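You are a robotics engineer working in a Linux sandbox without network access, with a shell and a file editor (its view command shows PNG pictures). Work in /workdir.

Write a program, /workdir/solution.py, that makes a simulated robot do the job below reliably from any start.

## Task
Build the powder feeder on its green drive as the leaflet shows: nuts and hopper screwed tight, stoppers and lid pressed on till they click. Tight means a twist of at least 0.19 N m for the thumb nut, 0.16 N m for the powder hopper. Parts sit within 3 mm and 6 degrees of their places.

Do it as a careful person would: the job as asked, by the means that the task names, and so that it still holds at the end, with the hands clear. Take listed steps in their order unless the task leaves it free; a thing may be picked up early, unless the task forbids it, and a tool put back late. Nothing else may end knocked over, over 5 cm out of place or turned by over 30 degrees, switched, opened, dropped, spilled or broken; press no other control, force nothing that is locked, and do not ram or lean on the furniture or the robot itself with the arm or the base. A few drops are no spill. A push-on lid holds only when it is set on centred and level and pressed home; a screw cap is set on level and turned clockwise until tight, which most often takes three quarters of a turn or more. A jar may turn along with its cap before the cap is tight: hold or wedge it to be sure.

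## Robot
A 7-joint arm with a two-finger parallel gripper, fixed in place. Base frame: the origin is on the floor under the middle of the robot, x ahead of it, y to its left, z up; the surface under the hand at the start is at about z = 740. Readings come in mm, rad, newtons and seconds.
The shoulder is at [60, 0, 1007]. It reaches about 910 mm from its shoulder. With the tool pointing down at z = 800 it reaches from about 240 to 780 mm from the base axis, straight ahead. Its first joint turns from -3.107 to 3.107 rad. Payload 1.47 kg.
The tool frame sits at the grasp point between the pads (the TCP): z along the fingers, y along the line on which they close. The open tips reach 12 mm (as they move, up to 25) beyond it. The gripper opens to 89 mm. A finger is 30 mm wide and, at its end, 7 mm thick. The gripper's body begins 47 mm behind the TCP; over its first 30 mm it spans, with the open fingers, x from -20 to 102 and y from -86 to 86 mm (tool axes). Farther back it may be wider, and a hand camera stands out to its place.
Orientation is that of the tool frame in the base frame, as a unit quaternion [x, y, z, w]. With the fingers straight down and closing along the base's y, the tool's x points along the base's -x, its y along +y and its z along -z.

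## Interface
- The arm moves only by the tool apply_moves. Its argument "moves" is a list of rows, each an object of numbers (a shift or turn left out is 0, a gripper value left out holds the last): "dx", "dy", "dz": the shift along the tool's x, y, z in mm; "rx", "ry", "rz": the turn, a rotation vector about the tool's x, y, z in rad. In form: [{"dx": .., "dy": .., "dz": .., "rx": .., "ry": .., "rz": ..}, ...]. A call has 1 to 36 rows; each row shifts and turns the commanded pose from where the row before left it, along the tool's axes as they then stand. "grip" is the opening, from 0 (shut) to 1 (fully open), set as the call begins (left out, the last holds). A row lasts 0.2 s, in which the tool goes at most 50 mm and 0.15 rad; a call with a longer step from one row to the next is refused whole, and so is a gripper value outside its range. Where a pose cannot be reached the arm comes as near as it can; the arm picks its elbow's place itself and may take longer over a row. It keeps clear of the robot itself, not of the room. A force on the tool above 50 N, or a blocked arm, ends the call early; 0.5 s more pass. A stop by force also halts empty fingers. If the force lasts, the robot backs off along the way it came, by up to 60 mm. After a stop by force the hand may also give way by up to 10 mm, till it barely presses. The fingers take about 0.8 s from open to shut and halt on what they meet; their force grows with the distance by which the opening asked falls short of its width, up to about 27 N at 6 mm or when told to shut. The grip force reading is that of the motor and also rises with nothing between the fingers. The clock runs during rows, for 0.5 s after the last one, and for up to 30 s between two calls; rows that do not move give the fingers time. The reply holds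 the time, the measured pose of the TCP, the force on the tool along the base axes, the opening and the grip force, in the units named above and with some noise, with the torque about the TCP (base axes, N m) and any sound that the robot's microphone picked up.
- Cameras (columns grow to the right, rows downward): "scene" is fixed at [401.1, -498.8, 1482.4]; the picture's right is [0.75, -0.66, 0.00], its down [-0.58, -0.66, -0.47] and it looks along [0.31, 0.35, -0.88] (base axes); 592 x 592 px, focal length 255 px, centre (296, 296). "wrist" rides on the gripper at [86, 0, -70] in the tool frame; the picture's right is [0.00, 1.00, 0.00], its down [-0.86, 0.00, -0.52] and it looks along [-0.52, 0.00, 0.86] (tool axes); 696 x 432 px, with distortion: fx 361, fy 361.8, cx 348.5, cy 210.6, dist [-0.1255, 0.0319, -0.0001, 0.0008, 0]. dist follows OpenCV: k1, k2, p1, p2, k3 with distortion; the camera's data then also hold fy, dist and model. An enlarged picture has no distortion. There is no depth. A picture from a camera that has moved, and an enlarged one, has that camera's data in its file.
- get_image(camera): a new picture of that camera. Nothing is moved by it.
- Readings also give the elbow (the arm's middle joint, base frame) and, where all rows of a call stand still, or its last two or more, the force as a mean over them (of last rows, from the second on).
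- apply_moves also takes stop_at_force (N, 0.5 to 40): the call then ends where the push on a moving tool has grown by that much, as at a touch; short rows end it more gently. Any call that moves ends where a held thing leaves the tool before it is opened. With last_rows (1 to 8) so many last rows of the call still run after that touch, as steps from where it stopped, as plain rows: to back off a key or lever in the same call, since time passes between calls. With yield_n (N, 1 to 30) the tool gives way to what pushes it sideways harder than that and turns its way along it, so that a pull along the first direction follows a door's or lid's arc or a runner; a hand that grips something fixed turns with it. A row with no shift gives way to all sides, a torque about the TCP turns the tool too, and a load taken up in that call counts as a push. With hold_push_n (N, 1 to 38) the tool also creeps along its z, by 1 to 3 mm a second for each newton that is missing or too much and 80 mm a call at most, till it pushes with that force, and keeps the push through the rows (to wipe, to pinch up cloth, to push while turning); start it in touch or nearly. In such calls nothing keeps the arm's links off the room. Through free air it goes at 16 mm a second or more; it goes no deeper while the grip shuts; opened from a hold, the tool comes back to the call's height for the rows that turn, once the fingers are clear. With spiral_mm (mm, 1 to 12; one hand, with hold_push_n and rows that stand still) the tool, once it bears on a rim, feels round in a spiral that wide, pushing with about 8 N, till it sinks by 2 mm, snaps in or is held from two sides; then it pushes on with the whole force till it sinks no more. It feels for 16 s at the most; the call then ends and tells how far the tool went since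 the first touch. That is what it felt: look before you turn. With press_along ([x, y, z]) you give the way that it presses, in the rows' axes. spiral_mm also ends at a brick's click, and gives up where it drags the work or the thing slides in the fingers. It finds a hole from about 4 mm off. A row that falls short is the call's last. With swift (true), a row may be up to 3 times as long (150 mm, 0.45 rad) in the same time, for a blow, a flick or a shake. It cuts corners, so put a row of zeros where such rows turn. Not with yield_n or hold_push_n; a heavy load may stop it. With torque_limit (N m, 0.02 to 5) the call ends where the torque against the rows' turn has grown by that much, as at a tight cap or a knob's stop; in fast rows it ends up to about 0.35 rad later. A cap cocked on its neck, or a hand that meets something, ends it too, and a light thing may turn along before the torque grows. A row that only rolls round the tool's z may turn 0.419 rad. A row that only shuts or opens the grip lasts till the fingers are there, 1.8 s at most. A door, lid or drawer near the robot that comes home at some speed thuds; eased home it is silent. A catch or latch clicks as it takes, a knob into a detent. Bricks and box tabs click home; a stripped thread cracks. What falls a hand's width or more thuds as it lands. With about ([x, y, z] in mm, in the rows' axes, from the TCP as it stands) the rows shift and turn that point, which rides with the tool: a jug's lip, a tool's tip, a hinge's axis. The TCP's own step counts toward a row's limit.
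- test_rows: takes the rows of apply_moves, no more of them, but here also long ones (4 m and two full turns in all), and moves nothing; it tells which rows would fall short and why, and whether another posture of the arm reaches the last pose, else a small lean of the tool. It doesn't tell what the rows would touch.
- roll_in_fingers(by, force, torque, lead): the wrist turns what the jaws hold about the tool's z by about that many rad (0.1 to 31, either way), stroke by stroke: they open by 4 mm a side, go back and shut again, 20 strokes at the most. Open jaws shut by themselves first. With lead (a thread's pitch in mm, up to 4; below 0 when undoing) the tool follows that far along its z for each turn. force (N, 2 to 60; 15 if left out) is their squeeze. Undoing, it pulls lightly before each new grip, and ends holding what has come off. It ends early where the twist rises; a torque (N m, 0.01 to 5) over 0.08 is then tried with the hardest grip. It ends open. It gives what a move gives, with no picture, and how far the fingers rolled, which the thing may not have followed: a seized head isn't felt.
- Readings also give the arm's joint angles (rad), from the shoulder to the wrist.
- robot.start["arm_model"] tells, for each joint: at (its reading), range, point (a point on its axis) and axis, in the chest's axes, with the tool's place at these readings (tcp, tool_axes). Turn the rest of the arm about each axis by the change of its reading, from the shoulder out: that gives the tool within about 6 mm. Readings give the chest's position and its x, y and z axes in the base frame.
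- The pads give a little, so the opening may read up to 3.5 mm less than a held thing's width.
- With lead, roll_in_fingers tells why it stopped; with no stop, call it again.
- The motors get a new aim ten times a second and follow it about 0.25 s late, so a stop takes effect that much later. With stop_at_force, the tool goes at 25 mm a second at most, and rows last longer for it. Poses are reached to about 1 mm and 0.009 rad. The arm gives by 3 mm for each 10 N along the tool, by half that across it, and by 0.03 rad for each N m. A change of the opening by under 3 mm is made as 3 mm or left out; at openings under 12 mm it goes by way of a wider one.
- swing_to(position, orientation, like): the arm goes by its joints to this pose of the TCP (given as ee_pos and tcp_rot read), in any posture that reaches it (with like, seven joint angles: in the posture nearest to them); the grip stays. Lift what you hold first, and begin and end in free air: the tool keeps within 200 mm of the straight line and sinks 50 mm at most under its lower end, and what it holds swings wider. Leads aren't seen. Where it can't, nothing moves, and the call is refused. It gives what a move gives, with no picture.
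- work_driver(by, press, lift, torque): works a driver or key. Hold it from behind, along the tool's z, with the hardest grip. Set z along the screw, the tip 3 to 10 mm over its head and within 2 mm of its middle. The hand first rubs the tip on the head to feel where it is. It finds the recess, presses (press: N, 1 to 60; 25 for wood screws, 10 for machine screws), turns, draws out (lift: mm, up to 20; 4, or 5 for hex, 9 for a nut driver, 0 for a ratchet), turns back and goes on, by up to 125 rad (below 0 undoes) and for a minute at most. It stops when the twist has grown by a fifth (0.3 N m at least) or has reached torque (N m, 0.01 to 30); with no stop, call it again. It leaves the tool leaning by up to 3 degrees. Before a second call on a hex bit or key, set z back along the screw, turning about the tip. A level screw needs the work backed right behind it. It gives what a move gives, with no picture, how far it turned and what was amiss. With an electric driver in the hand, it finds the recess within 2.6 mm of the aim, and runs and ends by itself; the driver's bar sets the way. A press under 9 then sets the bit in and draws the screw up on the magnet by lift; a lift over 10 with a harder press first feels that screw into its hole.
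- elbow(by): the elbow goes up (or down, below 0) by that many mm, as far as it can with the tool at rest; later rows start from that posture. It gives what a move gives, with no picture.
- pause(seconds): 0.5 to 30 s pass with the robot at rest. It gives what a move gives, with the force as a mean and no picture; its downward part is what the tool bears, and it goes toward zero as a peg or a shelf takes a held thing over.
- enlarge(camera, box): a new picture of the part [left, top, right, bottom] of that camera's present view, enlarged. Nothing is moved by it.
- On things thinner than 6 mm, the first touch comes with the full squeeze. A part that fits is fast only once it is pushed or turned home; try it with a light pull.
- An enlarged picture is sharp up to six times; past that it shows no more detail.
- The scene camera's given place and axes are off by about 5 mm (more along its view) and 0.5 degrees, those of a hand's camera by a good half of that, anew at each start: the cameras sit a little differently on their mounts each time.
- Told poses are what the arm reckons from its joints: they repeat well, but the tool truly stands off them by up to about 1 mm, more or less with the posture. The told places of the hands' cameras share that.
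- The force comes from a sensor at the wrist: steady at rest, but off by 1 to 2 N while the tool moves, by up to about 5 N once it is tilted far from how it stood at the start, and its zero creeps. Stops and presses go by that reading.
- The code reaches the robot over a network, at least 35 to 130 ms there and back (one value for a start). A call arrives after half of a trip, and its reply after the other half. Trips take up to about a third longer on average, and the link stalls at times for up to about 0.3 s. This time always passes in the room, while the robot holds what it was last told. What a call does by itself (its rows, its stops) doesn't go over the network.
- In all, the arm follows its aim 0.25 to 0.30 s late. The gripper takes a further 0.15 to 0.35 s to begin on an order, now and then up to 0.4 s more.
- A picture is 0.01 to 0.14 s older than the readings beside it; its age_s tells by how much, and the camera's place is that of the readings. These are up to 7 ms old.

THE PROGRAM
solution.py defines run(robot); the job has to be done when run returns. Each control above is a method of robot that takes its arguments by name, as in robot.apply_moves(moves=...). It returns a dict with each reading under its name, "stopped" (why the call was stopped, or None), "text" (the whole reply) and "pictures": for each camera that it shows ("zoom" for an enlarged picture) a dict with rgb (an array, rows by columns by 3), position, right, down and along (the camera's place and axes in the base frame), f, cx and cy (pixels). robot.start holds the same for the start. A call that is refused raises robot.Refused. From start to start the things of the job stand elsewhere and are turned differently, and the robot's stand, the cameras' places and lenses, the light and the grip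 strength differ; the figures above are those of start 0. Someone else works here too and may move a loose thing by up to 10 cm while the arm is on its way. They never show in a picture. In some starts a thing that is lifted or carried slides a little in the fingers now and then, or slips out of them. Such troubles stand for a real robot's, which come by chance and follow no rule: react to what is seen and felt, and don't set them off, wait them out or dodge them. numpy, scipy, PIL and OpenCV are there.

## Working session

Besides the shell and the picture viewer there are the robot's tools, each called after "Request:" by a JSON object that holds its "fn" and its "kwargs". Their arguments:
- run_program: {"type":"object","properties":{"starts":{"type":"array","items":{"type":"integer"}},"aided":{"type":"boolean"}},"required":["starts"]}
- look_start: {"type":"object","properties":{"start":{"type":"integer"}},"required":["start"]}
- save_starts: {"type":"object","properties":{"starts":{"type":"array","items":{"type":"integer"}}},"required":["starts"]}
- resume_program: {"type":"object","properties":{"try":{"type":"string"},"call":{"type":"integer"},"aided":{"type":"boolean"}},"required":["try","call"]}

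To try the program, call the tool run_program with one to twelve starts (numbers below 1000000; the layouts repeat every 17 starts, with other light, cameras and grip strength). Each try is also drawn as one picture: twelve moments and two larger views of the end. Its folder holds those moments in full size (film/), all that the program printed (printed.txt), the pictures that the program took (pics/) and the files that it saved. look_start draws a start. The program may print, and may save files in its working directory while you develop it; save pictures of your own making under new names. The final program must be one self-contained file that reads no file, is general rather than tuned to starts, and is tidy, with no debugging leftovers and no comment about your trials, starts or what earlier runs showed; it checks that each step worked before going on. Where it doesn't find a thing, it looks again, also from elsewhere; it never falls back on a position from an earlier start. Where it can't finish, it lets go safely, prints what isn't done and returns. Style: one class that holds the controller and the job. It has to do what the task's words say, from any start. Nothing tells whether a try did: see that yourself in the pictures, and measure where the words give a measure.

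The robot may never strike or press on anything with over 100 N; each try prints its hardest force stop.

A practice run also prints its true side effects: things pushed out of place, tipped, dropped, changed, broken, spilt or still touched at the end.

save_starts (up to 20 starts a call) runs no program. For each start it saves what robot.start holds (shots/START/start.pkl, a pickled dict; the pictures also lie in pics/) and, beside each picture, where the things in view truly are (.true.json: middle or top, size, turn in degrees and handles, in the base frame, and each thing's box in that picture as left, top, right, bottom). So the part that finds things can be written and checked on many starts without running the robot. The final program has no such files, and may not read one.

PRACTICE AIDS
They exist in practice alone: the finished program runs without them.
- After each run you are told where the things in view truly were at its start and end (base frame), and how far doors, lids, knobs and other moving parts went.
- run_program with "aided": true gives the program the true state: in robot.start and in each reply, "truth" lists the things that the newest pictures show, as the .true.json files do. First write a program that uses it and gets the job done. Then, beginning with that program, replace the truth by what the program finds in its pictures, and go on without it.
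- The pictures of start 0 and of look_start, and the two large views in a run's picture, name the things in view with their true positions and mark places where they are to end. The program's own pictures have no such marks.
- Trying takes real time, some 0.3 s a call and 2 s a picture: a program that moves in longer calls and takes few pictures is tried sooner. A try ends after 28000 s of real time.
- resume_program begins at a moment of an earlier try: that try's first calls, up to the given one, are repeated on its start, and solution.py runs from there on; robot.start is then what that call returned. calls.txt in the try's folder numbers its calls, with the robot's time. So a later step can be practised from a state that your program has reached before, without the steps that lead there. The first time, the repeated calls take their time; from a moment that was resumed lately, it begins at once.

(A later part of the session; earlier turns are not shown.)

```bash
cd /workdir && ls && wc -l dev/*.py
```

```text
dev
pics
runs
shots
solution.py
start0
   91 dev/base.py
   27 dev/exp.py
   30 dev/kin.py
  745 dev/main.py
   89 dev/vis.py
   51 dev/wrap.py
 1033 total
```

```bash
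cd /workdir && cat dev/main.py
```

```text
"""Builds the powder feeder on its green drive, in the order of the leaflet.

Lengths are in mm. A pose is a 4 x 4 matrix; a part's frame has its origin in the
middle of its underside and z up along its axis.
"""
from types import SimpleNamespace as Record

import cv2
import numpy as np
from scipy import ndimage
from scipy.optimize import least_squares
from scipy.spatial.transform import Rotation

UP = np.array([0.0, 0.0, 1.0])
BENCH = 740.0
FULL_GAP = 88.8
FINGER_HALF_WIDTH = 15.5


# ---------------------------------------------------------------- geometry

def unit(v):
    return np.asarray(v, float) / (np.linalg.norm(v, axis=-1, keepdims=True) + 1e-12)


def shift(x=0.0, y=0.0, z=0.0):
    pose = np.eye(4)
    pose[:3, 3] = x, y, z
    return pose


def turn(x=0.0, y=0.0, z=0.0):
    """The pose that turns by a rotation vector, in degrees."""
    pose = np.eye(4)
    pose[:3, :3] = Rotation.from_rotvec([x, y, z], degrees=True).as_matrix()
    return pose


def nudge(six):
    return shift(*six[:3]) @ turn(*six[3:])


def apply(pose, points):
    return np.asarray(points, float) @ pose[:3, :3].T + pose[:3, 3]


def inverse(pose):
    return np.linalg.inv(pose)


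def heading_of(v):
    return np.degrees(np.arctan2(v[1], v[0]))


def wrap(degrees):
    return (degrees + 180) % 360 - 180


def angle_between(a, b):
    return np.degrees(np.arccos(np.clip(unit(a) @ unit(b), -1, 1)))


def downward(heading, lean=0.0):
    """Fingers down with the camera toward the heading, the tips leaning that way too."""
    return turn(z=heading) @ turn(y=-lean) @ turn(x=180)


def between(a, b, share):
    spin = Rotation.from_matrix(a[:3, :3].T @ b[:3, :3]).as_rotvec(degrees=True)
    pose = a @ turn(*(spin * share))
    pose[:3, 3] += share * (b[:3, 3] - a[:3, 3])
    return pose


def circle(x, y, radius, z, spacing=1.2):
    """Points and tangents of a level circle."""
    count = int(np.clip(2 * np.pi * radius / spacing, 16, 120))
    a = (np.arange(count) + 0.5) * 2 * np.pi / count
    c, s = np.cos(a), np.sin(a)
    return np.c_[x + radius * c, y + radius * s, np.full(count, z)], np.c_[-s, c, 0 * a]


def segment(a, b, spacing=1.5):
    """Points and tangents of a straight edge."""
    a, b = np.array(a, float), np.array(b, float)
    count = int(np.clip(np.linalg.norm(b - a) / spacing, 2, 40))
    share = (np.arange(count)[:, None] + 0.5) / count
    return a + share * (b - a), np.tile(unit(b - a), (count, 1))


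def rectangle(x0, x1, y0, y1, z, spacing=1.5):
    corners = [(x0, y0, z), (x1, y0, z), (x1, y1, z), (x0, y1, z)]
    return [segment(corners[i - 1], corners[i], spacing) for i in range(4)]


# ---------------------------------------------------------------- the parts

def shape(name, colour, section, hold=None, marks=(), bulk=(), keyed=False):
    """A turned part.

    section: the (radius, height) corners of its cross-section.
    hold: radius, lowest fingertip height and top of the band that the pads take.
    marks: further edges that show on it; bulk: further edges that stand in the way.
    keyed: its turn about its axis matters.
    """
    section = np.array(section, float)
    solid = np.zeros((int(section[:, 1].max() * 10) + 3, int(section[:, 0].max() * 10) + 3), np.uint8)
    cv2.fillPoly(solid, [np.round(section * 10).astype(np.int32) + (0, 1)], 1)
    solid = ndimage.binary_erosion(solid, np.ones((3, 3)), border_value=1)
    shell = [edge[0] for edge in bulk]
    for a, b in zip(section, np.roll(section, -1, 0)):
        for radius, z in np.linspace(a, b, int(np.linalg.norm(b - a) / 10) + 1, endpoint=False):
            shell.append(circle(0, 0, radius, z, 6)[0])
    return Record(name=name, colour=colour, section=section, solid=solid, hold=hold, keyed=keyed,
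                  edges=[circle(0, 0, r, z) for r, z in section if r > 0] + list(marks),
                  shell=np.vstack(shell), radius=section[:, 0].max(), height=section[:, 1].max())


def washer_section(bore, radius):
    return [(bore, .5), (bore + .5, 0), (radius - .5, 0), (radius, .5),
            (radius, 3.5), (radius - .5, 4), (bore + .5, 4), (bore, 3.5)]


DRIVE_HEIGHT = 40.0
PLATTER_TOP = 3.5
STUD_Y, STUD_TOP = 61.0, 53.5
COVER_THICKNESS = 8.0
NECK_X = 16.0
SHOE_HOLES = {'white': (-42, 17), 'black': (-42, -17)}
STOPPER_HOLES = {'blue': (-53, 58), 'red': (-53, -58)}
STUD_HOLES = [(-NECK_X, STUD_Y), (-NECK_X, -STUD_Y)]

DRIVE = shape(
    'drive', 'green',
    [(0, 0), (41, 0), (41, 1.3), (39.5, 3.5), (5, 3.5), (5, 21.6), (3.8, 23.1), (0, 23.1)],
    marks=[circle(0, y, r, z, .4) for y in (STUD_Y, -STUD_Y) for r, z in ((2, STUD_TOP), (3, 52))],
    bulk=rectangle(-56, 56, -81, 81, 0, 6)
    + [segment((0, y, 0), (0, y, STUD_TOP + 3), 4) for y in (STUD_Y, -STUD_Y)], keyed=True)
THRUST_WASHER = shape('white thrust washer', 'white', washer_section(5.3, 16), hold=(16, -.5, 4))
BRASS_WASHER = shape('brass washer', 'brass', washer_section(3.3, 9), hold=(9, -.5, 4))
DISC = shape(
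    'metering disc', 'brass',
    [(5.4, 0), (37.3, 0), (37.3, 4.7), (9.6, 5.2), (9.6, 14.8), (9, 15.4), (5.4, 15.4)],
    hold=(9.6, 6.8, 15.4))
RING = shape(
    'chamber ring', 'blue',
    [(41.6, .5), (49, .5), (49, 25.6), (42.5, 26), (41.7, 24.6)], hold=(3.7, 15, 26))
COVER = shape(
    'chamber cover', 'metal',
    [(8, 8), (15, 8), (15, 23), (14.1, 24), (8.8, 24), (8, 23.1)], hold=(15, 10, 24),
    marks=rectangle(-67, 35, -76, 76, 8)
    + [circle(*at, r, 8, .6) for at in STUD_HOLES for r in (3.5,)]
    + [circle(*at, r, 8) for at in SHOE_HOLES.values() for r in (6.5, 12)]
    + [circle(*at, r, 8) for at in STOPPER_HOLES.values() for r in (3.5, 9)],
    bulk=rectangle(-67, 35, -76, 76, 8, 6) + rectangle(-67, 35, -76, 76, 0, 6), keyed=True)
NUT = shape(
    'thumb nut', 'metal',
    [(3.4, 0), (8, 0), (8, 7), (12.5, 7), (12.5, 16.4), (12, 17), (4.2, 17), (3.4, 16)],
    hold=(12.5, 8, 17))
SHOE_SECTION = [(0, 0), (5, 0), (6, 1), (6, 19), (9, 19), (9, 34.3), (8.4, 35), (0, 35)]
SHOES = {colour: shape(f'{colour} shoe', colour, SHOE_SECTION, hold=(9, 24, 35))
         for colour in ('black', 'white')}
STOPPER_SECTION = [(0, 0), (2.3, 0), (3.2, 1), (3.2, 8), (4.6, 8), (4.6, 14), (7, 14),
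                   (7, 27.3), (6.4, 28), (0, 28)]
STOPPERS = {colour: shape(f'{colour} stopper', colour, STOPPER_SECTION, hold=(7, 16, 28))
            for colour in ('red', 'blue')}
HOPPER = shape(
    'powder hopper', 'metal',
    [(15.5, 0), (20, 0), (20, 20), (27, 35), (27, 96), (24, 96), (24, 37), (15.5, 20)],
    hold=(27, 74, 96))
STIRRER = shape(
    'stirrer', 'red',
    [(0, 0), (3, 0), (3, 78), (6, 78), (6, 101.5), (0, 101.5)], hold=(6, 86, 101.5),
    bulk=[circle(0, 0, 22, z, 6) for z in (30, 45, 58)])
LID = shape(
    'hopper lid', 'black',
    [(0, 1), (29.8, 1), (29.8, 13.2), (28.8, 14.2), (12, 14.2), (12, 33), (11, 34), (0, 34)],
    hold=(12, 18, 34))


def outline(kind, eye):
    """The edges of a part that show from the eye, as points and tangents in its frame."""
    edges = list(kind.edges)
    toward, away = np.arctan2(eye[1], eye[0]), np.hypot(eye[0], eye[1])
    for (r0, z0), (r1, z1) in zip(kind.section, np.roll(kind.section, -1, 0)):
        if z1 - z0 > 3:
            grazing = (r0 + (eye[2] - z0) * (r1 - r0) / (z1 - z0)) / max(away, 1e-6)
            for a in toward + np.arccos(grazing) * np.array([1, -1]) if abs(grazing) < 1 else ():
                c, s = np.cos(a), np.sin(a)
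                edges.append(segment((r0 * c, r0 * s, z0), (r1 * c, r1 * s, z1), 1.0))
    points, tangents = (np.vstack(column) for column in zip(*edges))
    steps = np.r_[0.2:2:0.2, 2:110:1.0]
    rays = points[:, None] + unit(eye - points)[:, None] * steps[:, None]
    rows = np.clip(np.round(rays[..., 2] * 10) + 1, 0, kind.solid.shape[0] - 1).astype(int)
    columns = np.minimum(np.hypot(rays[..., 0], rays[..., 1]) * 10 + .5, kind.solid.shape[1] - 1)
    shown = ~kind.solid[rows, columns.astype(int)].any(1)
    return points[shown], tangents[shown]


# ---------------------------------------------------------------- the hand

def tip_reach(gap):
    """How far the fingertips stand beyond the TCP."""
    return np.interp(gap, [0, 8, 26, 36, 53, 74, 88.8], [23.9, 24.4, 24.5, 23.8, 21.8, 17, 11.9])


def hand_boxes(gap):
    """The fingers and the gripper's body as boxes (low corner, high corner) in the tool frame."""
    g, tip = gap / 2, tip_reach(gap)
    finger = np.array([
        [(-16, g, tip - 42), (16, g + 8, tip + .3)],
        [(-10, g, tip - 42), (10, g + 14, tip - 9)],
        [(-15, g - 2, tip - 70), (15, g + 22, tip - 38)],
        [(-9, g + 10, tip - 95), (9, 57 + .35 * gap, tip - 52)]])
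    other = np.sort(finger * (1, -1, 1), axis=1)
    body = np.array([
        [(-26, -53, -150), (26, 53, -47)], [(-38, -50, -285), (38, 50, -95)],
        [(-58, -16, -122), (-30, 16, -84)], [(35, -6, -132), (80, 6, -88)],
        [(74, -15, -103), (111, 15, -65)]])
    return np.concatenate([finger, other, body])


def behind_fingers(view, points):
    """Which points the fingers hide from the hand camera."""
    to_tool = inverse(view.tool)
    eye = apply(to_tool, view.pose[:3, 3])
    rays = (apply(to_tool, points) - eye)[..., None, None, :]
    share = (hand_boxes(view.gap)[:8] - eye) / np.where(np.abs(rays) < 1e-6, 1e-6, rays)
    enter, leave = share.min(-2).max(-1), share.max(-2).min(-1)
    return ((enter < leave) & (enter < 1) & (leave > 0)).any(-1)


# ---------------------------------------------------------------- pictures

def project(view, points):
    local = (np.asarray(points, float) - view.pose[:3, 3]) @ view.pose[:3, :3]
    depth = np.maximum(local[..., 2], 1)
    x, y = local[..., 0] / depth, local[..., 1] / depth
    if view.dist is not None:
        k1, k2, p1, p2 = view.dist[:4]
        r2 = x * x + y * y
        gain = 1 + k1 * r2 + k2 * r2 * r2
        x, y = (x * gain + 2 * p1 * x * y + p2 * (r2 + 2 * x * x),
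                y * gain + p1 * (r2 + 2 * y * y) + 2 * p2 * x * y)
    return np.stack([view.cx + view.fx * x, view.cy + view.fy * y], -1)


def in_picture(view, pixels, margin=0):
    size = np.array(view.rgb.shape[1::-1])
    return ((pixels >= margin) & (pixels <= size - 1 - margin)).all(-1)


def sample(image, pixels):
    flat = pixels.reshape(-1, 2).astype(np.float32)
    padded = np.vstack([flat, np.zeros((-len(flat) % 1024, 2), np.float32)]).reshape(-1, 1024, 2)
    values = cv2.remap(image, padded, None, cv2.INTER_LINEAR, borderValue=0)
    return values.reshape(-1, *image.shape[2:])[:len(flat)].reshape(pixels.shape[:-1] + image.shape[2:])


def edge_strength(view, pixels, normals, blur):
    """How much more the picture changes along the normals than across them, against its grain."""
    if blur not in view.slopes:
        image = np.sqrt(view.rgb.astype(np.float32) + 6)
        slopes = [ndimage.gaussian_filter(image, (blur, blur, 0), order=order)
                  for order in ((0, 1, 0), (1, 0, 0))]
        grain = 2.5 * np.median(np.abs(slopes[0][::3, ::3])) + 0.03 / blur
        view.slopes[blur] = np.concatenate(slopes, -1) / grain
    slopes = view.slopes[blur]
    gx, gy = sample(slopes[..., :3].copy(), pixels), sample(slopes[..., 3:].copy(), pixels)
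    nx, ny = normals[..., :1], normals[..., 1:]
    along = np.sqrt(((gx * nx + gy * ny) ** 2).mean(-1))
    across = np.sqrt(((gx * ny - gy * nx) ** 2).mean(-1))
    return np.maximum(along - across, 0)


def shown_edges(view, kind, pose):
    """A part's visible edge points, with their pixels and their normals in the picture."""
    points, tangents = outline(kind, apply(inverse(pose), view.pose[:3, 3]))
    pixels = project(view, apply(pose, points))
    along = unit(project(view, apply(pose, points + 0.1 * tangents)) - pixels)
    keep = in_picture(view, pixels, 4) & ~behind_fingers(view, apply(pose, points))
    return points[keep], pixels[keep], along[keep][:, ::-1] * (1, -1)


def pixel_size(view, point):
    return (np.asarray(point) - view.pose[:3, 3]) @ view.pose[:3, 2] / view.fx


def best_pose(view, kind, pose, trials, blur):
    """The one of the trial poses, all near the given pose, whose edges the picture bears out best."""
    points, _, normals = shown_edges(view, kind, pose)
    if len(points) < 20:
        return pose, 0.0
    stride = len(points) // 250 + 1
    points, normals = points[::stride], normals[::stride]
    scores = []
    for batch in np.array_split(trials, len(trials) // 1500 + 1):
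        world = points @ batch[:, :3, :3].transpose(0, 2, 1) + batch[:, None, :3, 3]
        strength = edge_strength(view, project(view, world), normals, blur)
        scores.append((strength / (strength + 3)).mean(1))
    scores = np.concatenate(scores)
    return trials[scores.argmax()], scores.max()


def slide_search(view, kind, pose, radius, depth=0.0, spin=0.0):
    """Searches level shifts, shifts along the line of sight and turns, coarse to fine."""
    size = pixel_size(view, pose[:3, 3])
    step = max(radius / 16, size)
    lever = max(np.abs(kind.shell[:, :2]).max(), 1)
    while True:
        sight = unit(pose[:3, 3] - view.pose[:3, 3])
        distance = np.linalg.norm(pose[:3, 3] - view.pose[:3, 3])
        depth_step, spin_step = step * distance / lever / 1.5, np.degrees(step / lever)
        level = steps_within(radius, step)
        offsets = np.array([(x, y, 0) for x in level for y in level])
        offsets = (offsets + steps_within(depth, depth_step)[:, None, None] * sight).reshape(-1, 3)
        trials = []
        for angle in steps_within(spin, spin_step):
            batch = np.tile(pose @ turn(z=angle), (len(offsets), 1, 1))
            batch[:, :3, 3] += offsets
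            trials.append(batch)
        pose, score = best_pose(view, kind, pose, np.concatenate(trials), blur_for(step / size))
        if step <= size * 1.01:
            return pose, score
        radius, depth, spin = 2 * step, min(depth, 1.5 * depth_step), min(spin, 1.5 * spin_step)
        step = max(step / 2.5, size)


def steps_within(limit, step):
    count = int(limit / step + 0.5)
    return np.arange(-count, count + 1) * step


def blur_for(pixels):
    return float(np.clip(2 ** np.round(np.log2(pixels * 0.75)), 1, 8))


def match_edges(view, kind, pose, reach):
    """Pairs each visible edge point with the nearest edge in the picture."""
    points, pixels, normals = shown_edges(view, kind, pose)
    if len(points) < 20:
        return Record(view=view, points=points[:0], pixels=pixels[:0], normals=normals[:0], count=20)
    offsets = np.arange(-reach, reach + 0.01, 0.25)
    strength = edge_strength(view, pixels[:, None] + offsets[:, None] * normals[:, None],
                             normals[:, None], 1.0)
    inner = strength[:, 1:-1]
    peaks = (inner >= strength[:, :-2]) & (inner > strength[:, 2:]) & (inner > 1.5)
    worth = np.where(peaks, np.sqrt(inner) / (1 + (2 * offsets[1:-1] / reach) ** 2), 0)
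    found = peaks.any(1)
    pixels = pixels + offsets[1:-1][worth.argmax(1), None] * normals
    return Record(view=view, points=points[found], pixels=pixels[found], normals=normals[found],
< truncated lines 352-457 >
...t's middle comes to lie for a pose of the tool."""
        back = apply(pose, (0, 0, -self.wrist_back))
        outward = back - self.shoulder
        return back - self.wrist_aside * unit(outward - (outward @ pose[:3, 2]) * pose[:3, 2])

    def slack(self, pose):
        """How much farther the arm could comfortably stretch at this pose."""
        return self.stretch - 9 - np.linalg.norm(self.wrist(pose) - self.shoulder)

    def drawn_in(self, pose):
        """The pose, moved level toward the shoulder as far as reach demands."""
        while self.slack(pose) < 0:
            pose = shift(*(3 * unit((self.shoulder - pose[:3, 3]) * (1, 1, 0)))) @ pose
        return pose

    def obstacles(self, *ignored):
        shells = [apply(thing.pose, thing.kind.shell) for thing in self.things
                  if thing.pose is not None and thing is not self.held
                  and not any(thing is other for other in ignored)]
        return np.vstack(shells + [np.zeros((1, 3))])

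    def clearance(self, pose, gap, points):
        """The least distance of the hand, wrist and forearm from the points."""
        points = points[np.linalg.norm(points - apply(pose, (0, 0, -120)), axis=1) < 330]
        if not len(points):
            return 100.0
        local = apply(inverse(pose), points)[:, None]
        boxes = hand_boxes(gap)
        beyond = np.maximum(boxes[:, 0] - local, local - boxes[:, 1])
        least = (np.linalg.norm(np.maximum(beyond, 0), axis=2) + np.minimum(beyond.max(2), 0)).min()
        wrist = self.wrist(pose)
        for centre in (wrist, (wrist + apply(pose, (0, 0, 40 - self.wrist_back))) / 2,
                       wrist + 70 * unit(self.shoulder + 120 * UP - wrist)):
            least = min(least, np.linalg.norm(points - centre, axis=1).min() - 58)
        return least

    def load_clearance(self, pose, points):
        """How high the held part passes over the points near it."""
        if self.held is None:
            return 100.0
        shell = apply(pose @ self.grip, self.held.kind.shell)
        low, high = shell.min(0) - 12, shell.max(0) + 12
        near = ((points > low) & (points < high))[:, :2].all(1)
        return shell[:, 2].min() - points[near, 2].max(initial=BENCH)

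    def crossing(self, start, end):
        """Poses on a level way between two poses; the hand turns without passing its end stop."""
        turns = [wrap(heading_of(p[:3, 1]) + 90 - self.bearing(p[:3, 3])) + self.bearing(p[:3, 3])
                 for p in (start, end)]
        bare = [shift(*p[:3, 3]) @ turn(z=-a) @ shift(*-p[:3, 3]) @ p for p, a in zip((start, end), turns)]
        count = int(max(np.linalg.norm((end - start)[:3, 3]) / 40, abs(turns[1] - turns[0]) / 15)) + 1
        way = []
        for share in np.linspace(0, 1, count + 1):
            pose = between(*bare, share)
            pose[:3, :3] = turn(z=np.interp(share, (0, 1), turns))[:3, :3] @ pose[:3, :3]
            way.append(pose)
        return way

    def travel(self, end, gap=None):
        """Goes to a pose in free air, passing over whatever stands in between."""
        start, points = self.goal, self.obstacles()
        width = max(self.gap(), gap or 0)
        wanted = min([15.0] + [self.clearance(p, width, points) - 1 for p in (start, end)])
        over = min([15.0] + [self.load_clearance(p, points) - 1 for p in (start, end)])
        level = self.crossing(start, end)
        for height in np.arange(min(start[2, 3], end[2, 3]), 1200, 15):
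            way = [self.drawn_in(shift(z=max(height - p[2, 3], 0)) @ p) for p in level]
            checks = way + [between(a, b, .5) for a, b in zip([start] + way, way + [end])]
            if all(self.clearance(p, width, points) > wanted and self.load_clearance(p, points) > over
                   for p in checks):
                break
        options = {} if gap is None else {'grip': gap / FULL_GAP}
        return self.follow(way + [end], step=45 if self.held is None else 25, rest=1, **options)

    # ------------------------------------------------------------ looking

    def view_of(self, picture):
        told = shift(*picture['position'])
        axes = np.array([picture['right'], picture['down'], picture['along']], float).T
        told[:3, :3] = Rotation.from_matrix(axes).as_matrix()
        return Record(rgb=np.asarray(picture['rgb'], np.uint8), told=told, pose=told @ nudge(self.mount),
                      fx=picture['f'], fy=picture.get('fy', picture['f']), cx=picture['cx'],
                      cy=picture['cy'], dist=picture.get('dist'), slopes={},
                      tool=self.tool(), gap=self.gap())

    def wide_view(self):
        return self.view_of(self.robot.get_image(camera='wrist')['pictures']['wrist'])

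    def close_view(self, points, margin):
        """An enlarged picture of the points and a margin round them."""
        camera = self.view_of(self.lens)
        camera.pose = self.tool() @ self.camera @ nudge(self.mount)
        pixels = project(camera, points)
        border = margin / pixel_size(camera, points.mean(0))
        size = np.array(camera.rgb.shape[1::-1])
        half = np.minimum(np.maximum(np.ptp(pixels, axis=0) / 2 + border, size / 12), size / 2)
        middle = np.clip((pixels.min(0) + pixels.max(0)) / 2, half, size - half)
        box = np.r_[middle - half, middle + half].astype(int).tolist()
        return self.view_of(self.robot.enlarge(camera='wrist', box=box)['pictures']['zoom'])

    def view_part(self, kind, pose, margin):
        return self.close_view(apply(pose, np.vstack([edge[0] for edge in kind.edges])), margin)

    def viewpoint(self, point, distance, heading=0.0, lean=0.0, below=0.0):
        """A free and reachable tool pose that has the point that far off, so many degrees below the picture's middle."""
        points = self.obstacles()
        for extra in range(0, 200, 20):
            seen = apply(self.camera @ turn(x=-below), (0, 0, distance + extra))
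            for tilt in np.arange(lean, 56, 4):
                pose = shift(*point) @ downward(self.bearing(point) + heading, tilt) @ shift(*-seen)
                if self.slack(pose) > 0:
                    break
            pose = self.drawn_in(pose)
            if self.clearance(pose, FULL_GAP, points) > 15:
                break
        return pose

    def calibrate(self):
        """Finds how the camera truly sits on the hand, and the drive's exact pose, from views all round it."""
        drive, matches = self.drive, []
        for distance, heading, lean, below in (
                (230, 0, 20, -8), (160, 0, 0, 8), (260, 0, 0, -14), (200, -55, 0, -12),
                (160, -105, 0, 8), (200, 55, 0, -12), (160, 105, 0, 8)):
            self.travel(self.viewpoint(drive.pose[:3, 3] + 15 * UP, distance, heading, lean, below))
            view = self.view_part(DRIVE, drive.pose, 10)
            pose, _ = slide_search(view, DRIVE, drive.pose, 10, depth=10)
            pose, _ = slide_search(view, DRIVE, pose, 0.6, depth=1, spin=6)
            pose, share = refine([view], DRIVE, pose, (2, 2, 2, .3, .3, 1))
            self.note('cal', pose[:3, 3], heading_of(pose[:3, 0]), share)
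            if share > 0.4:
                matches.append(match_edges(view, DRIVE, pose, 1.5))
        if len(matches) < 5:
            raise RuntimeError('the drive was not seen well enough')
        start = drive.pose

        def errors(values):
            for match in matches:
                match.view.pose = match.view.told @ nudge(values[:6])
            pose = start @ shift(*values[6:9]) @ turn(z=values[9])
            return np.concatenate([misfit(match, pose) for match in matches] + [values[:6] / (3, 3, 6, .4, .4, .4)])

        values = least_squares(errors, np.zeros(10)).x
        values = least_squares(errors, values, loss='soft_l1', f_scale=0.5).x
        self.mount = values[:6]
        drive.pose = start @ shift(*values[6:9]) @ turn(z=values[9])
        self.note('mount', self.mount, drive.pose[:3, 3], heading_of(drive.pose[:3, 0]),
                  [np.sqrt((misfit(m, drive.pose) ** 2).mean()) for m in matches])

    def note(self, *words):
        pass

    def measure(self, thing, second=None):
        """Measures a standing part from above and from a slant. Tells whether it is where it was thought."""
        kind = thing.kind
        top = apply(thing.pose, (0, 0, kind.height))
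        span = np.abs(kind.shell[:, :2]).max()
        spin = 1.0 if kind.keyed else 0.0
        gap = FULL_GAP if span > 20 else self.opening(kind)
        self.travel(self.viewpoint(top, 150 + span, below=-20 if span < 20 else -10,
                                   lean=5 if span < 20 else 20), gap)
        first = self.view_part(kind, thing.pose, 8)
        pose, _ = slide_search(first, kind, thing.pose, 6)
        pose, _ = slide_search(first, kind, pose, 1.5, depth=3, spin=4 * spin)
        pose, share = refine([first], kind, pose, (2, 2, 1, 0, 0, spin))
        self.note('first', kind.name, pose[:3, 3], share)
        if share < 0.3:
            return False
        thing.pose = pose
        top = apply(pose, (0, 0, kind.height))
        self.travel(second() if second else self.viewpoint(top, 130 + span, below=5))
        other = self.view_part(kind, pose, 8)
        sight = unit(top - first.pose[:3, 3])
        size = pixel_size(other, top)
        trials = np.array([shift(*(sight * d + other.pose[:3, 0] * a)) @ pose
                           for d in steps_within(6, size) for a in steps_within(.8, size)])
        pose, _ = best_pose(other, kind, pose, trials, 1.0)
        pose, share = refine([first, other], kind, pose, (2, 2, 2, 0, 0, spin))
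        self.note('second', kind.name, pose[:3, 3], heading_of(pose[:3, 0]), share)
        if share < 0.3:
            return False
        thing.pose = pose
        return True

    def look_in_hand(self):
        """Measures how the held part sits between the fingers."""
        kind = self.held.kind
        pose = self.tool() @ self.grip
        view = self.view_part(kind, pose, 8)
        pose, _ = slide_search(view, kind, pose, 1.5)
        for freedom in ((2, 2, 0, 0, 0, 1), (2, 2, 2, 2, 2, 1)):
            found, share = refine([view], kind, pose, np.array(freedom) * (1, 1, 1, 1, 1, kind.keyed))
            change = inverse(self.tool()) @ found @ inverse(self.grip)
            self.note('in hand', kind.name, (inverse(self.tool()) @ found - self.grip)[:3, 3],
                      Rotation.from_matrix(change[:3, :3]).as_rotvec(degrees=True), share)

    # ------------------------------------------------------------ picking and placing

    def opening(self, kind):
        return 2 * kind.hold[0] + (16 if kind.hold[0] > 20 else 12)

    def grasps(self, thing):
        """Tool poses that take a standing part, each with its cost."""
        kind = thing.kind
        radius, low, _ = kind.hold
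        for lean in (0, 6, 12, 18, 24, 30, 35, 40, 45, 50):
            across = 0.75 * FINGER_HALF_WIDTH * min(lean / 40, 1)
            height = low + (FINGER_HALF_WIDTH - across) * np.sin(np.radians(lean))
            for heading in range(-120, 121, 10):
                for side in ((-45.3, 45.3) if kind is RING else (0,)):
                    toward = self.bearing(thing.pose[:3, 3]) + heading
                    pose = (shift(*apply(thing.pose, (0, 0, height))) @ downward(toward, lean)
                            @ shift(across, side, -tip_reach(2 * radius)))
                    cost = lean + abs(heading) / 15
                    if kind is COVER:
                        cost += 30 * abs(pose[:3, 1] @ thing.pose[:3, 1])
                    yield cost, pose

    def cheapest(self, options, gap, points, rise):
        """The best of some (cost, pose) options that is within reach and clear of the points."""
        best, least = None, np.inf
        for cost, pose in sorted(options, key=lambda option: option[0]):
            if cost >= least:
                break
            if min(self.slack(pose), self.slack(shift(z=rise) @ pose)) < 0:
                continue
            fingers = self.clearance(pose, gap, points)
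            cost += 3 * max(10 - fingers, 0) + 20 * max(3 - fingers, 0)
            if fingers > 0 and cost < least:
                best, least = pose, cost
        return best

    def plan_grasp(self, thing):
        pose = self.cheapest(self.grasps(thing), self.opening(thing.kind), self.obstacles(thing),
                             self.rise(thing.kind))
        if pose is None:
            raise RuntimeError(f'no way to take the {thing.kind.name}')
        return pose

    def rise(self, kind):
        """How far a part is lifted straight up to come free of its holder."""
        return 55.0 if kind is STIRRER else 32.0

    def pick(self, thing):
        kind = thing.kind
        above = kind.height - kind.hold[1] + 18
        if not self.measure(thing, lambda: shift(z=above) @ self.plan_grasp(thing)):
            return False
        grasp = self.plan_grasp(thing)
        self.note('grasp', grasp[:3, 3], heading_of(grasp[:3, 0]), angle_between(grasp[:3, 2], -UP))
        self.travel(shift(z=above) @ grasp, self.opening(kind))
        self.settle(shift(z=above - 13) @ grasp)
        if self.feel_down(self.goal[2, 3] - grasp[2, 3], 5, step=2):
            self.note('touched')
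        before = self.tool()
        self.set_gap(0)
        self.held = thing
        self.grip = inverse(before) @ thing.pose
        self.grip[1, 3] = (inverse(grasp) @ thing.pose)[1, 3]
        self.look_in_hand()
        self.follow([shift(z=self.rise(kind)) @ self.goal], step=8, rest=2)
        self.look_in_hand()
        return True

    def plan_place(self, seat):
        """The tool pose that brings the held part to its seat."""
        options = []
        for angle in (0,) if self.held.kind.keyed else range(0, 360, 10):
            pose = seat @ turn(z=angle) @ inverse(self.grip)
            heading = wrap(heading_of(pose[:3, 1]) + 90 - self.bearing(pose[:3, 3]))
            if abs(heading) < 150:
                options.append((abs(heading) / 10, pose))
        return self.cheapest(options, 2 * self.held.kind.hold[0] + 7, self.obstacles(), 60)

    def put(self, seat, entry, force=4):
        """Lowers the held part onto its seat, which it first meets that far above it."""
        place = self.plan_place(seat)
        self.note('place', place[:3, 3], heading_of(place[:3, 0]), angle_between(place[:3, 2], -UP))
        self.travel(shift(z=entry + 15) @ place)
        self.look_in_hand()
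        self.settle(shift(z=entry + 3) @ place)
        touched = self.feel_down(entry + 5, force)
        self.note('short by', touched, (self.tool() @ self.grip)[:3, 3] - seat[:3, 3])

    def release(self):
        thing = self.held
        thing.pose = self.tool() @ self.grip
        self.set_gap(2 * thing.kind.hold[0] + 7)
        self.held = None
        self.follow([shift(z=thing.kind.height - thing.kind.hold[1] + 20) @ self.goal], step=10)
```

```bash
cd /workdir && cat dev/wrap.py dev/exp.py dev/mk.sh; cat runs/010_start0/log.txt | cut -c1-260 | head -120
```

```text
# ======================= development hooks =======================
import pickle, os, sys, time
np.set_printoptions(precision=2, suppress=True, linewidth=200)
def log(*a):
    with open('log.txt', 'a') as f: print(*[round(float(x), 2) if isinstance(x, (float, np.floating)) else (np.array(x) if isinstance(x, list) and x and isinstance(x[0], float) else x) for x in a], file=f)
KINDS = {k.name: k for k in [DRIVE, THRUST_WASHER, BRASS_WASHER, DISC, RING, COVER, NUT, HOPPER, STIRRER, LID, *SHOES.values(), *STOPPERS.values()]}
class Spy:
    def __init__(s, robot):
        s.r = robot; s.start = robot.start; s.Refused = robot.Refused; s.n = 0; s.truth = robot.start.get('truth')
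    def __getattr__(s, name):
        def call(**kw):
            s.n += 1
            r = getattr(s.r, name)(**kw)
            if r.get('truth'): s.truth = r['truth']
            if 'ee_pos' in r:
                extra = [l for l in r['text'].split('\n') if l.split(':')[0] not in ('time','ee_pos','tcp_rot','wrist_force','moment','finger_gap','finger_force','joint angles','elbow','chest position','chest axes') and not l.startswith('joints allow')]
                extra = ' | '.join(extra).replace("the force on the tool changed by as much as was asked; the commanded pose now lies on the row's line, as far along as the tool got", 'TOUCH')
                args = {k: (len(v) if k == 'moves' else np.round(v, 2).tolist()) for k, v in kw.items()}
                log(f'  #{s.n}', name if name != 'apply_moves' else '', args, 't', r['time'], r['ee_pos'], 'F', r['wrist_force'], 'Mz', r['moment'][2], 'gap', r['finger_gap'], 'q3/7', r['joint angles'][2], r['joint angles'][6], extra)
            return r
        return call
class Dev(FeederBuilder):
    def note(self, *w): log(*w)
    def keep(self, v):
        self.lastview = f'v{self.robot.n:04d}'
        d = dict(vars(v)); d['slopes'] = {}
        d['held'] = self.held and self.held.kind.name; d['grip'] = getattr(self, 'grip', None); d['truth'] = self.robot.truth
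        d['things'] = [(t.kind.name, t.pose) for t in self.things]; d['hint'] = getattr(self, 'hint', None)
        pickle.dump(d, open(self.lastview + '.pkl', 'wb')); log('  pic', self.lastview)
        return v
    def view_part(self, kind, pose, margin):
        self.hint = (kind.name, pose); v = super().view_part(kind, pose, margin); self.hint = None
        return v
    def close_view(self, *a, **k): return self.keep(super().close_view(*a, **k))
    def wide_view(self): return self.keep(super().wide_view())
    def save(self, tag):
        d = {k: v for k, v in vars(self).items() if k not in ('robot', 'state')}
        kinds = [t.kind for t in self.things]
        for t in self.things: t.kind = t.kind.name
        pickle.dump((d, self.robot.n), open(f'state_{tag}.pkl', 'wb'))
        for t, k in zip(self.things, kinds): t.kind = k
        log(f'STATE {tag} after call {self.robot.n}')
    def load(self, path, robot):
        d, n = pickle.load(open(path, 'rb'))
        vars(self).update(d); self.robot = robot; robot.n = n
        for t in self.things: t.kind = KINDS[t.kind]
        self.state = robot.start if 'ee_pos' in robot.start else robot.pause(seconds=0.5)
def resumed(path, robot):
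    b = Dev.__new__(Dev); b.load(path, Spy(robot)); return b

NAMES = {'spreader shoe': 'white shoe', 'suction shoe': 'black shoe', 'gas stopper': 'blue stopper', 'outlet stopper': 'red stopper'}
def from_truth(b):
    p = shift(560, 0, 1060) @ downward(0, 10)
    b.command('swing_to', position=p[:3, 3].tolist(), orientation=Rotation.from_matrix(p[:3, :3]).as_quat().tolist(), like=[0, 0, 0, 1.9, 0, 1.1, 0]); b.goal = p
    seen = {}
    for az in (14, -32):
        b.follow([shift(60, 0, 0) @ turn(z=az) @ shift(620, 0, 1070) @ downward(0, 25)]); b.wide_view()
        T = b.robot.truth; T = T['things'] if isinstance(T, dict) else T
        for t in T: seen[(t['name'], tuple(t['centre']))] = t
    for t in seen.values():
        k = KINDS.get(NAMES.get(t['name'], t['name']))
        if k is None: continue
        pose = shift(t['centre'][0], t['centre'][1], t['foot_top_z'][0])
        if k is COVER: pose = pose @ turn(z=t['yaw'] + 90) @ shift(16)
        b.things.append(Record(kind=k, pose=pose))
    b.drive = Record(kind=DRIVE, pose=shift(650, -80, 780)); b.things.append(b.drive)
def get(b, k, i=0): return [t for t in b.things if t.kind is k][i]
def run(robot):
    b = Dev(Spy(robot))
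    from_truth(b)
    b.calibrate(); b.save('cal')
    D = b.drive.pose
    for k, seat, entry in [(THRUST_WASHER, D @ shift(z=3.5), 20), (DISC, D @ shift(z=7.5), 16), (RING, D, 14), (COVER, D @ shift(16, 0, 26), 28)]:
        t = get(b, k)
        if not b.pick(t): return
        b.put(seat, entry); b.release(); b.measure(t); b.save(k.name.split()[-1])
#!/bin/bash
cd /workdir; cat dev/main.py dev/wrap.py ${1:-dev/exp.py} > solution.py; python3 -m py_compile solution.py && rm -rf __pycache__
  #1 swing_to {'position': [560.0, 0.0, 1060.0], 'orientation': [1.0, -0.0, 0.09, 0.0], 'like': [0.0, 0.0, 0.0, 1.9, 0.0, 1.1, 0.0]} t 3.7 [ 560.1   -0.1 1060.2] F [ 0.1 -0.2  0.3] Mz 0.01 gap 88.8 q3/7 -0.08 0.01 
  #2  {'moves': 5} t 5.3 [ 661.6  150.5 1069.9] F [0.2 0.4 0. ] Mz -0.02 gap 88.8 q3/7 0.04 0.01 
  pic v0003
  #4  {'moves': 11} t 8.2 [ 586.2 -328.2 1070.2] F [ 0.   0.5 -0.1] Mz -0.02 gap 88.8 q3/7 -0.35 -0.06 
  pic v0005
  #6  {'moves': 11} t 11.1 [605.6 -74.4 928.9] F [ 0.   0.1 -0.1] Mz -0.01 gap 88.8 q3/7 -0.13 -0.01 mean force: [0.28, 0.39, -0.18]
  pic v0007
cal [647.07 -82.49 773.39] 0.04 0.9
  #8  {'moves': 6} t 13.8 [676.8 -84.3 863.9] F [ 0.4 -0.2  0.2] Mz 0.0 gap 88.8 q3/7 -0.07 -0.02 mean force: [0.44, -0.16, -0.13]
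  pic v0009
cal [644.75 -81.97 774.29] 6.17 0.77
  #10  {'moves': 6} t 16.4 [639.8 -78.8 972.9] F [ 0.  -0.4  0. ] Mz 0.0 gap 88.8 q3/7 -0.07 -0.01 mean force: [-0.24, -0.13, 0.47]
  pic v0011
cal [644.98 -82.2  774.23] 0.08 0.81
  #12  {'moves': 11} t 19.8 [639.9 -62.  913.7] F [0.  0.  0.1] Mz 0.0 gap 88.8 q3/7 -0.2 0.93 mean force: [0.13, -0.08, -0.03]
  pic v0013
cal [646.14 -78.25 774.19] 0.12 0.85
  #14  {'moves': 11} t 23.2 [643.9 -92.3 848.8] F [ 0.3 -0.2  0.2] Mz 0.0 gap 88.8 q3/7 -0.33 1.68 mean force: [0.34, -0.18, 0.04]
  pic v0015
cal [649.58 -77.35 774.4 ] 0.13 0.72
  #16  {'moves': 25} t 29.4 [636.3 -96.1 912.8] F [ 0.1 -0.1  0.3] Mz 0.0 gap 88.8 q3/7 0.11 -0.96 mean force: [0.07, -0.05, 0.2]
  pic v0017
cal [646.98 -85.05 774.42] 0.06 0.82
  #18  {'moves': 11} t 32.9 [649.2 -65.7 848.4] F [ 0.3 -0.1  0. ] Mz 0.0 gap 88.8 q3/7 0.26 -1.71 mean force: [0.33, 0.0, 0.06]
  pic v0019
cal [650.61 -85.08 774.51] 0.07 0.78
mount [-0.12 -0.71 -6.82 -0.05 -0.3   0.19] [649.01 -81.39 779.96] -0.2 [0.33 2.41 0.59 0.55 0.45 0.58 0.56]
STATE cal after call 19
  #20  {'moves': 15, 'grip': 0.5} t 37.8 [650.6  76.5 858.7] F [ 0.2 -0.1 -0.1] Mz 0.0 gap 44.0 q3/7 0.03 0.02 mean force: [0.3, -0.06, 0.1]
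  pic v0021
first white thrust washer [711.39  83.54 768.64] 0.9
  #22  {'moves': 5} t 39.7 [711.6  82.7 813.5] F [ 0.  -0.3  0.3] Mz 0.0 gap 44.0 q3/7 0.03 0.02 mean force: [0.61, -0.17, 0.13]
  pic v0023
second white thrust washer [711.42  83.52 768.96] 0.0 0.72
grasp [711.42  83.52 792.54] 7.3 0.0
  #24  {'moves': 4, 'grip': 0.5} t 41.3 [711.5  82.8 813.7] F [ 0.1 -0.2  0.2] Mz 0.0 gap 44.0 q3/7 0.03 0.02 mean force: [0.07, -0.29, 0.23]
  #25  {'moves': 2} t 42.3 [711.5  82.9 801. ] F [0.2 0.  0.1] Mz 0.01 gap 44.0 q3/7 0.03 0.02 
  #26  {'moves': 2} t 43.3 [711.6  82.9 801.1] F [0.2 0.1 0.2] Mz 0.0 gap 44.0 q3/7 0.03 0.02 
  #27  {'moves': 2} t 44.3 [711.7  84.4 801.1] F [ 0.1 -0.1  0. ] Mz 0.0 gap 44.0 q3/7 0.03 0.02 
  #28  {'moves': 2} t 45.3 [711.7  82.9 801.5] F [0.2 0.  0.4] Mz 0.0 gap 44.0 q3/7 0.03 0.02 
  #29  {'moves': 5, 'stop_at_force': 5} t 46.9 [711.2  83.5 791.5] F [ 0.  -0.1  0.3] Mz 0.0 gap 44.0 q3/7 0.03 0.02 
  #30  {'moves': 4, 'grip': 0.0} t 48.9 [711.3  83.5 791.6] F [ 0.  -0.1  0.4] Mz 0.0 gap 31.6 q3/7 0.03 0.02 mean force: [0.02, -0.1, 0.32]
  pic v0031
in hand white thrust washer [0.04 0.88 0.  ] [ 0. -0. -0.] 0.59
in hand white thrust washer [-0.37  0.87  0.46] [-0.   -0.09 -0.  ] 0.64
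  #32  {'moves': 7} t 51.0 [711.   83.5 823.1] F [0.3 0.2 0.3] Mz 0.0 gap 31.6 q3/7 0.03 0.02 mean force: [0.15, 0.05, 0.32]
  pic v0033
in hand white thrust washer [0.24 1.06 0.  ] [ 0. -0. -0.] 0.75
in hand white thrust washer [-0.08  1.05  0.35] [ 0.01 -0.07 -0.  ] 0.77
```

```bash
cd /workdir && sed -n 348,462p dev/main.py
```

```text
    worth = np.where(peaks, np.sqrt(inner) / (1 + (2 * offsets[1:-1] / reach) ** 2), 0)
    found = peaks.any(1)
    pixels = pixels + offsets[1:-1][worth.argmax(1), None] * normals
    return Record(view=view, points=points[found], pixels=pixels[found], normals=normals[found],
                  count=len(points))


def misfit(match, pose):
    return ((project(match.view, apply(pose, match.points)) - match.pixels) * match.normals).sum(1)


def refine(views, kind, pose, freedom):
    """Fits a pose to the edges in some views. Gives it with the share of edges that agree.

    freedom: how far the pose may be expected to be off, in mm along and degrees about the part's axes.
    """
    start, amount, freedom = pose, np.zeros(6), np.array(freedom, float)
    for reach in (3.0, 2.0, 1.5):
        matches = [match_edges(view, kind, pose, reach) for view in views]
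        if sum(len(match.points) for match in matches) < 12:
            return start, 0.0
        amount = least_squares(
            lambda a: np.concatenate([misfit(m, start @ nudge(a * freedom)) for m in matches] + [a]),
            amount, loss='soft_l1', f_scale=0.5).x
        pose = start @ nudge(amount * freedom)
    return pose, min((np.abs(misfit(match, pose)) < 1).sum() / match.count for match in matches)


# ---------------------------------------------------------------- controller and job

class FeederBuilder:
    """Drives the arm and builds the feeder."""

    def __init__(self, robot):
        self.robot = robot
        self.state = robot.start
        self.goal = self.tool()
        self.mount = np.zeros(6)
        self.lens = robot.start['pictures']['wrist']
        self.things = []
        self.held = None
        self.grip = None
        self.drive = None
        model = robot.start['arm_model']
        joints = np.array(model['point'], float)
        to_wrist = np.array(model['tool_axes']) @ (joints[4] - model['tcp'])
        self.shoulder = joints[1] + robot.start['chest position']
        self.wrist_back, self.wrist_aside = -to_wrist[2], np.hypot(*to_wrist[:2])
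        self.stretch = np.linalg.norm(joints[3] - joints[1]) + np.linalg.norm(joints[4] - joints[3])
        self.camera = inverse(self.tool()) @ self.view_of(self.lens).pose

    # ------------------------------------------------------------ moving

    def tool(self):
        pose = shift(*self.state['ee_pos'])
        pose[:3, :3] = Rotation.from_quat(self.state['tcp_rot']).as_matrix()
        return pose

    def gap(self):
        return self.state['finger_gap']

    def command(self, control, **arguments):
        self.state = getattr(self.robot, control)(**arguments)
        return self.state

    def follow(self, poses, step=45.0, swivel=8.0, rest=0, **options):
        """Goes through the poses in straight lines. Tells whether the tool got to the last."""
        rows, aims, at = [], [], self.goal
        for pose in poses:
            start = at
            spin = Rotation.from_matrix((inverse(start) @ pose)[:3, :3]).magnitude()
            count = int(max(np.linalg.norm((pose - start)[:3, 3]) / step, np.degrees(spin) / swivel)) + 1
            for index in range(count):
                aim = between(start, pose, (index + 1) / count)
                change = inverse(at) @ aim
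                values = np.r_[change[:3, 3], Rotation.from_matrix(change[:3, :3]).as_rotvec()]
                rows.append(dict(zip(('dx', 'dy', 'dz', 'rx', 'ry', 'rz'), values.tolist())))
                aims.append(aim)
                at = aim
        rows += [{'dz': 0.0}] * rest
        aims += [at] * rest
        for first in range(0, len(rows), 36):
            self.command('apply_moves', moves=rows[first:first + 36], **options)
            self.goal = aims[first:first + 36][-1]
            if self.state['stopped'] or np.linalg.norm((self.tool() - self.goal)[:3, 3]) > 15:
                self.goal = self.tool()
                return False
        return True

    def settle(self, pose, tolerance=0.35):
        """Goes to a pose in free air and trims what the arm's servos leave over."""
        self.follow([pose], step=20, rest=1)
        for _ in range(3):
            error = (pose - self.tool())[:3, 3]
            if np.hypot(*error[:2]) < tolerance or self.state['stopped']:
                break
            self.follow([shift(*(error * (0.8, 0.8, 0))) @ self.goal], rest=1)

    def set_gap(self, gap):
        self.follow([], rest=4, grip=float(np.clip(gap / FULL_GAP, 0, 1)))

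    def feel_down(self, distance, force, step=1.0):
        """Lowers the tool by up to that distance. Tells whether it touched something."""
        return not self.follow([shift(z=-distance) @ self.goal], step=step, stop_at_force=force)

    def bearing(self, point):
        return heading_of(np.asarray(point)[:2] - self.shoulder[:2])

    def wrist(self, pose):
        """Where the wrist's middle comes to lie for a pose of the tool."""
        back = apply(pose, (0, 0, -self.wrist_back))
        outward = back - self.shoulder
        return back - self.wrist_aside * unit(outward - (outward @ pose[:3, 2]) * pose[:3, 2])

    def slack(self, pose):
```

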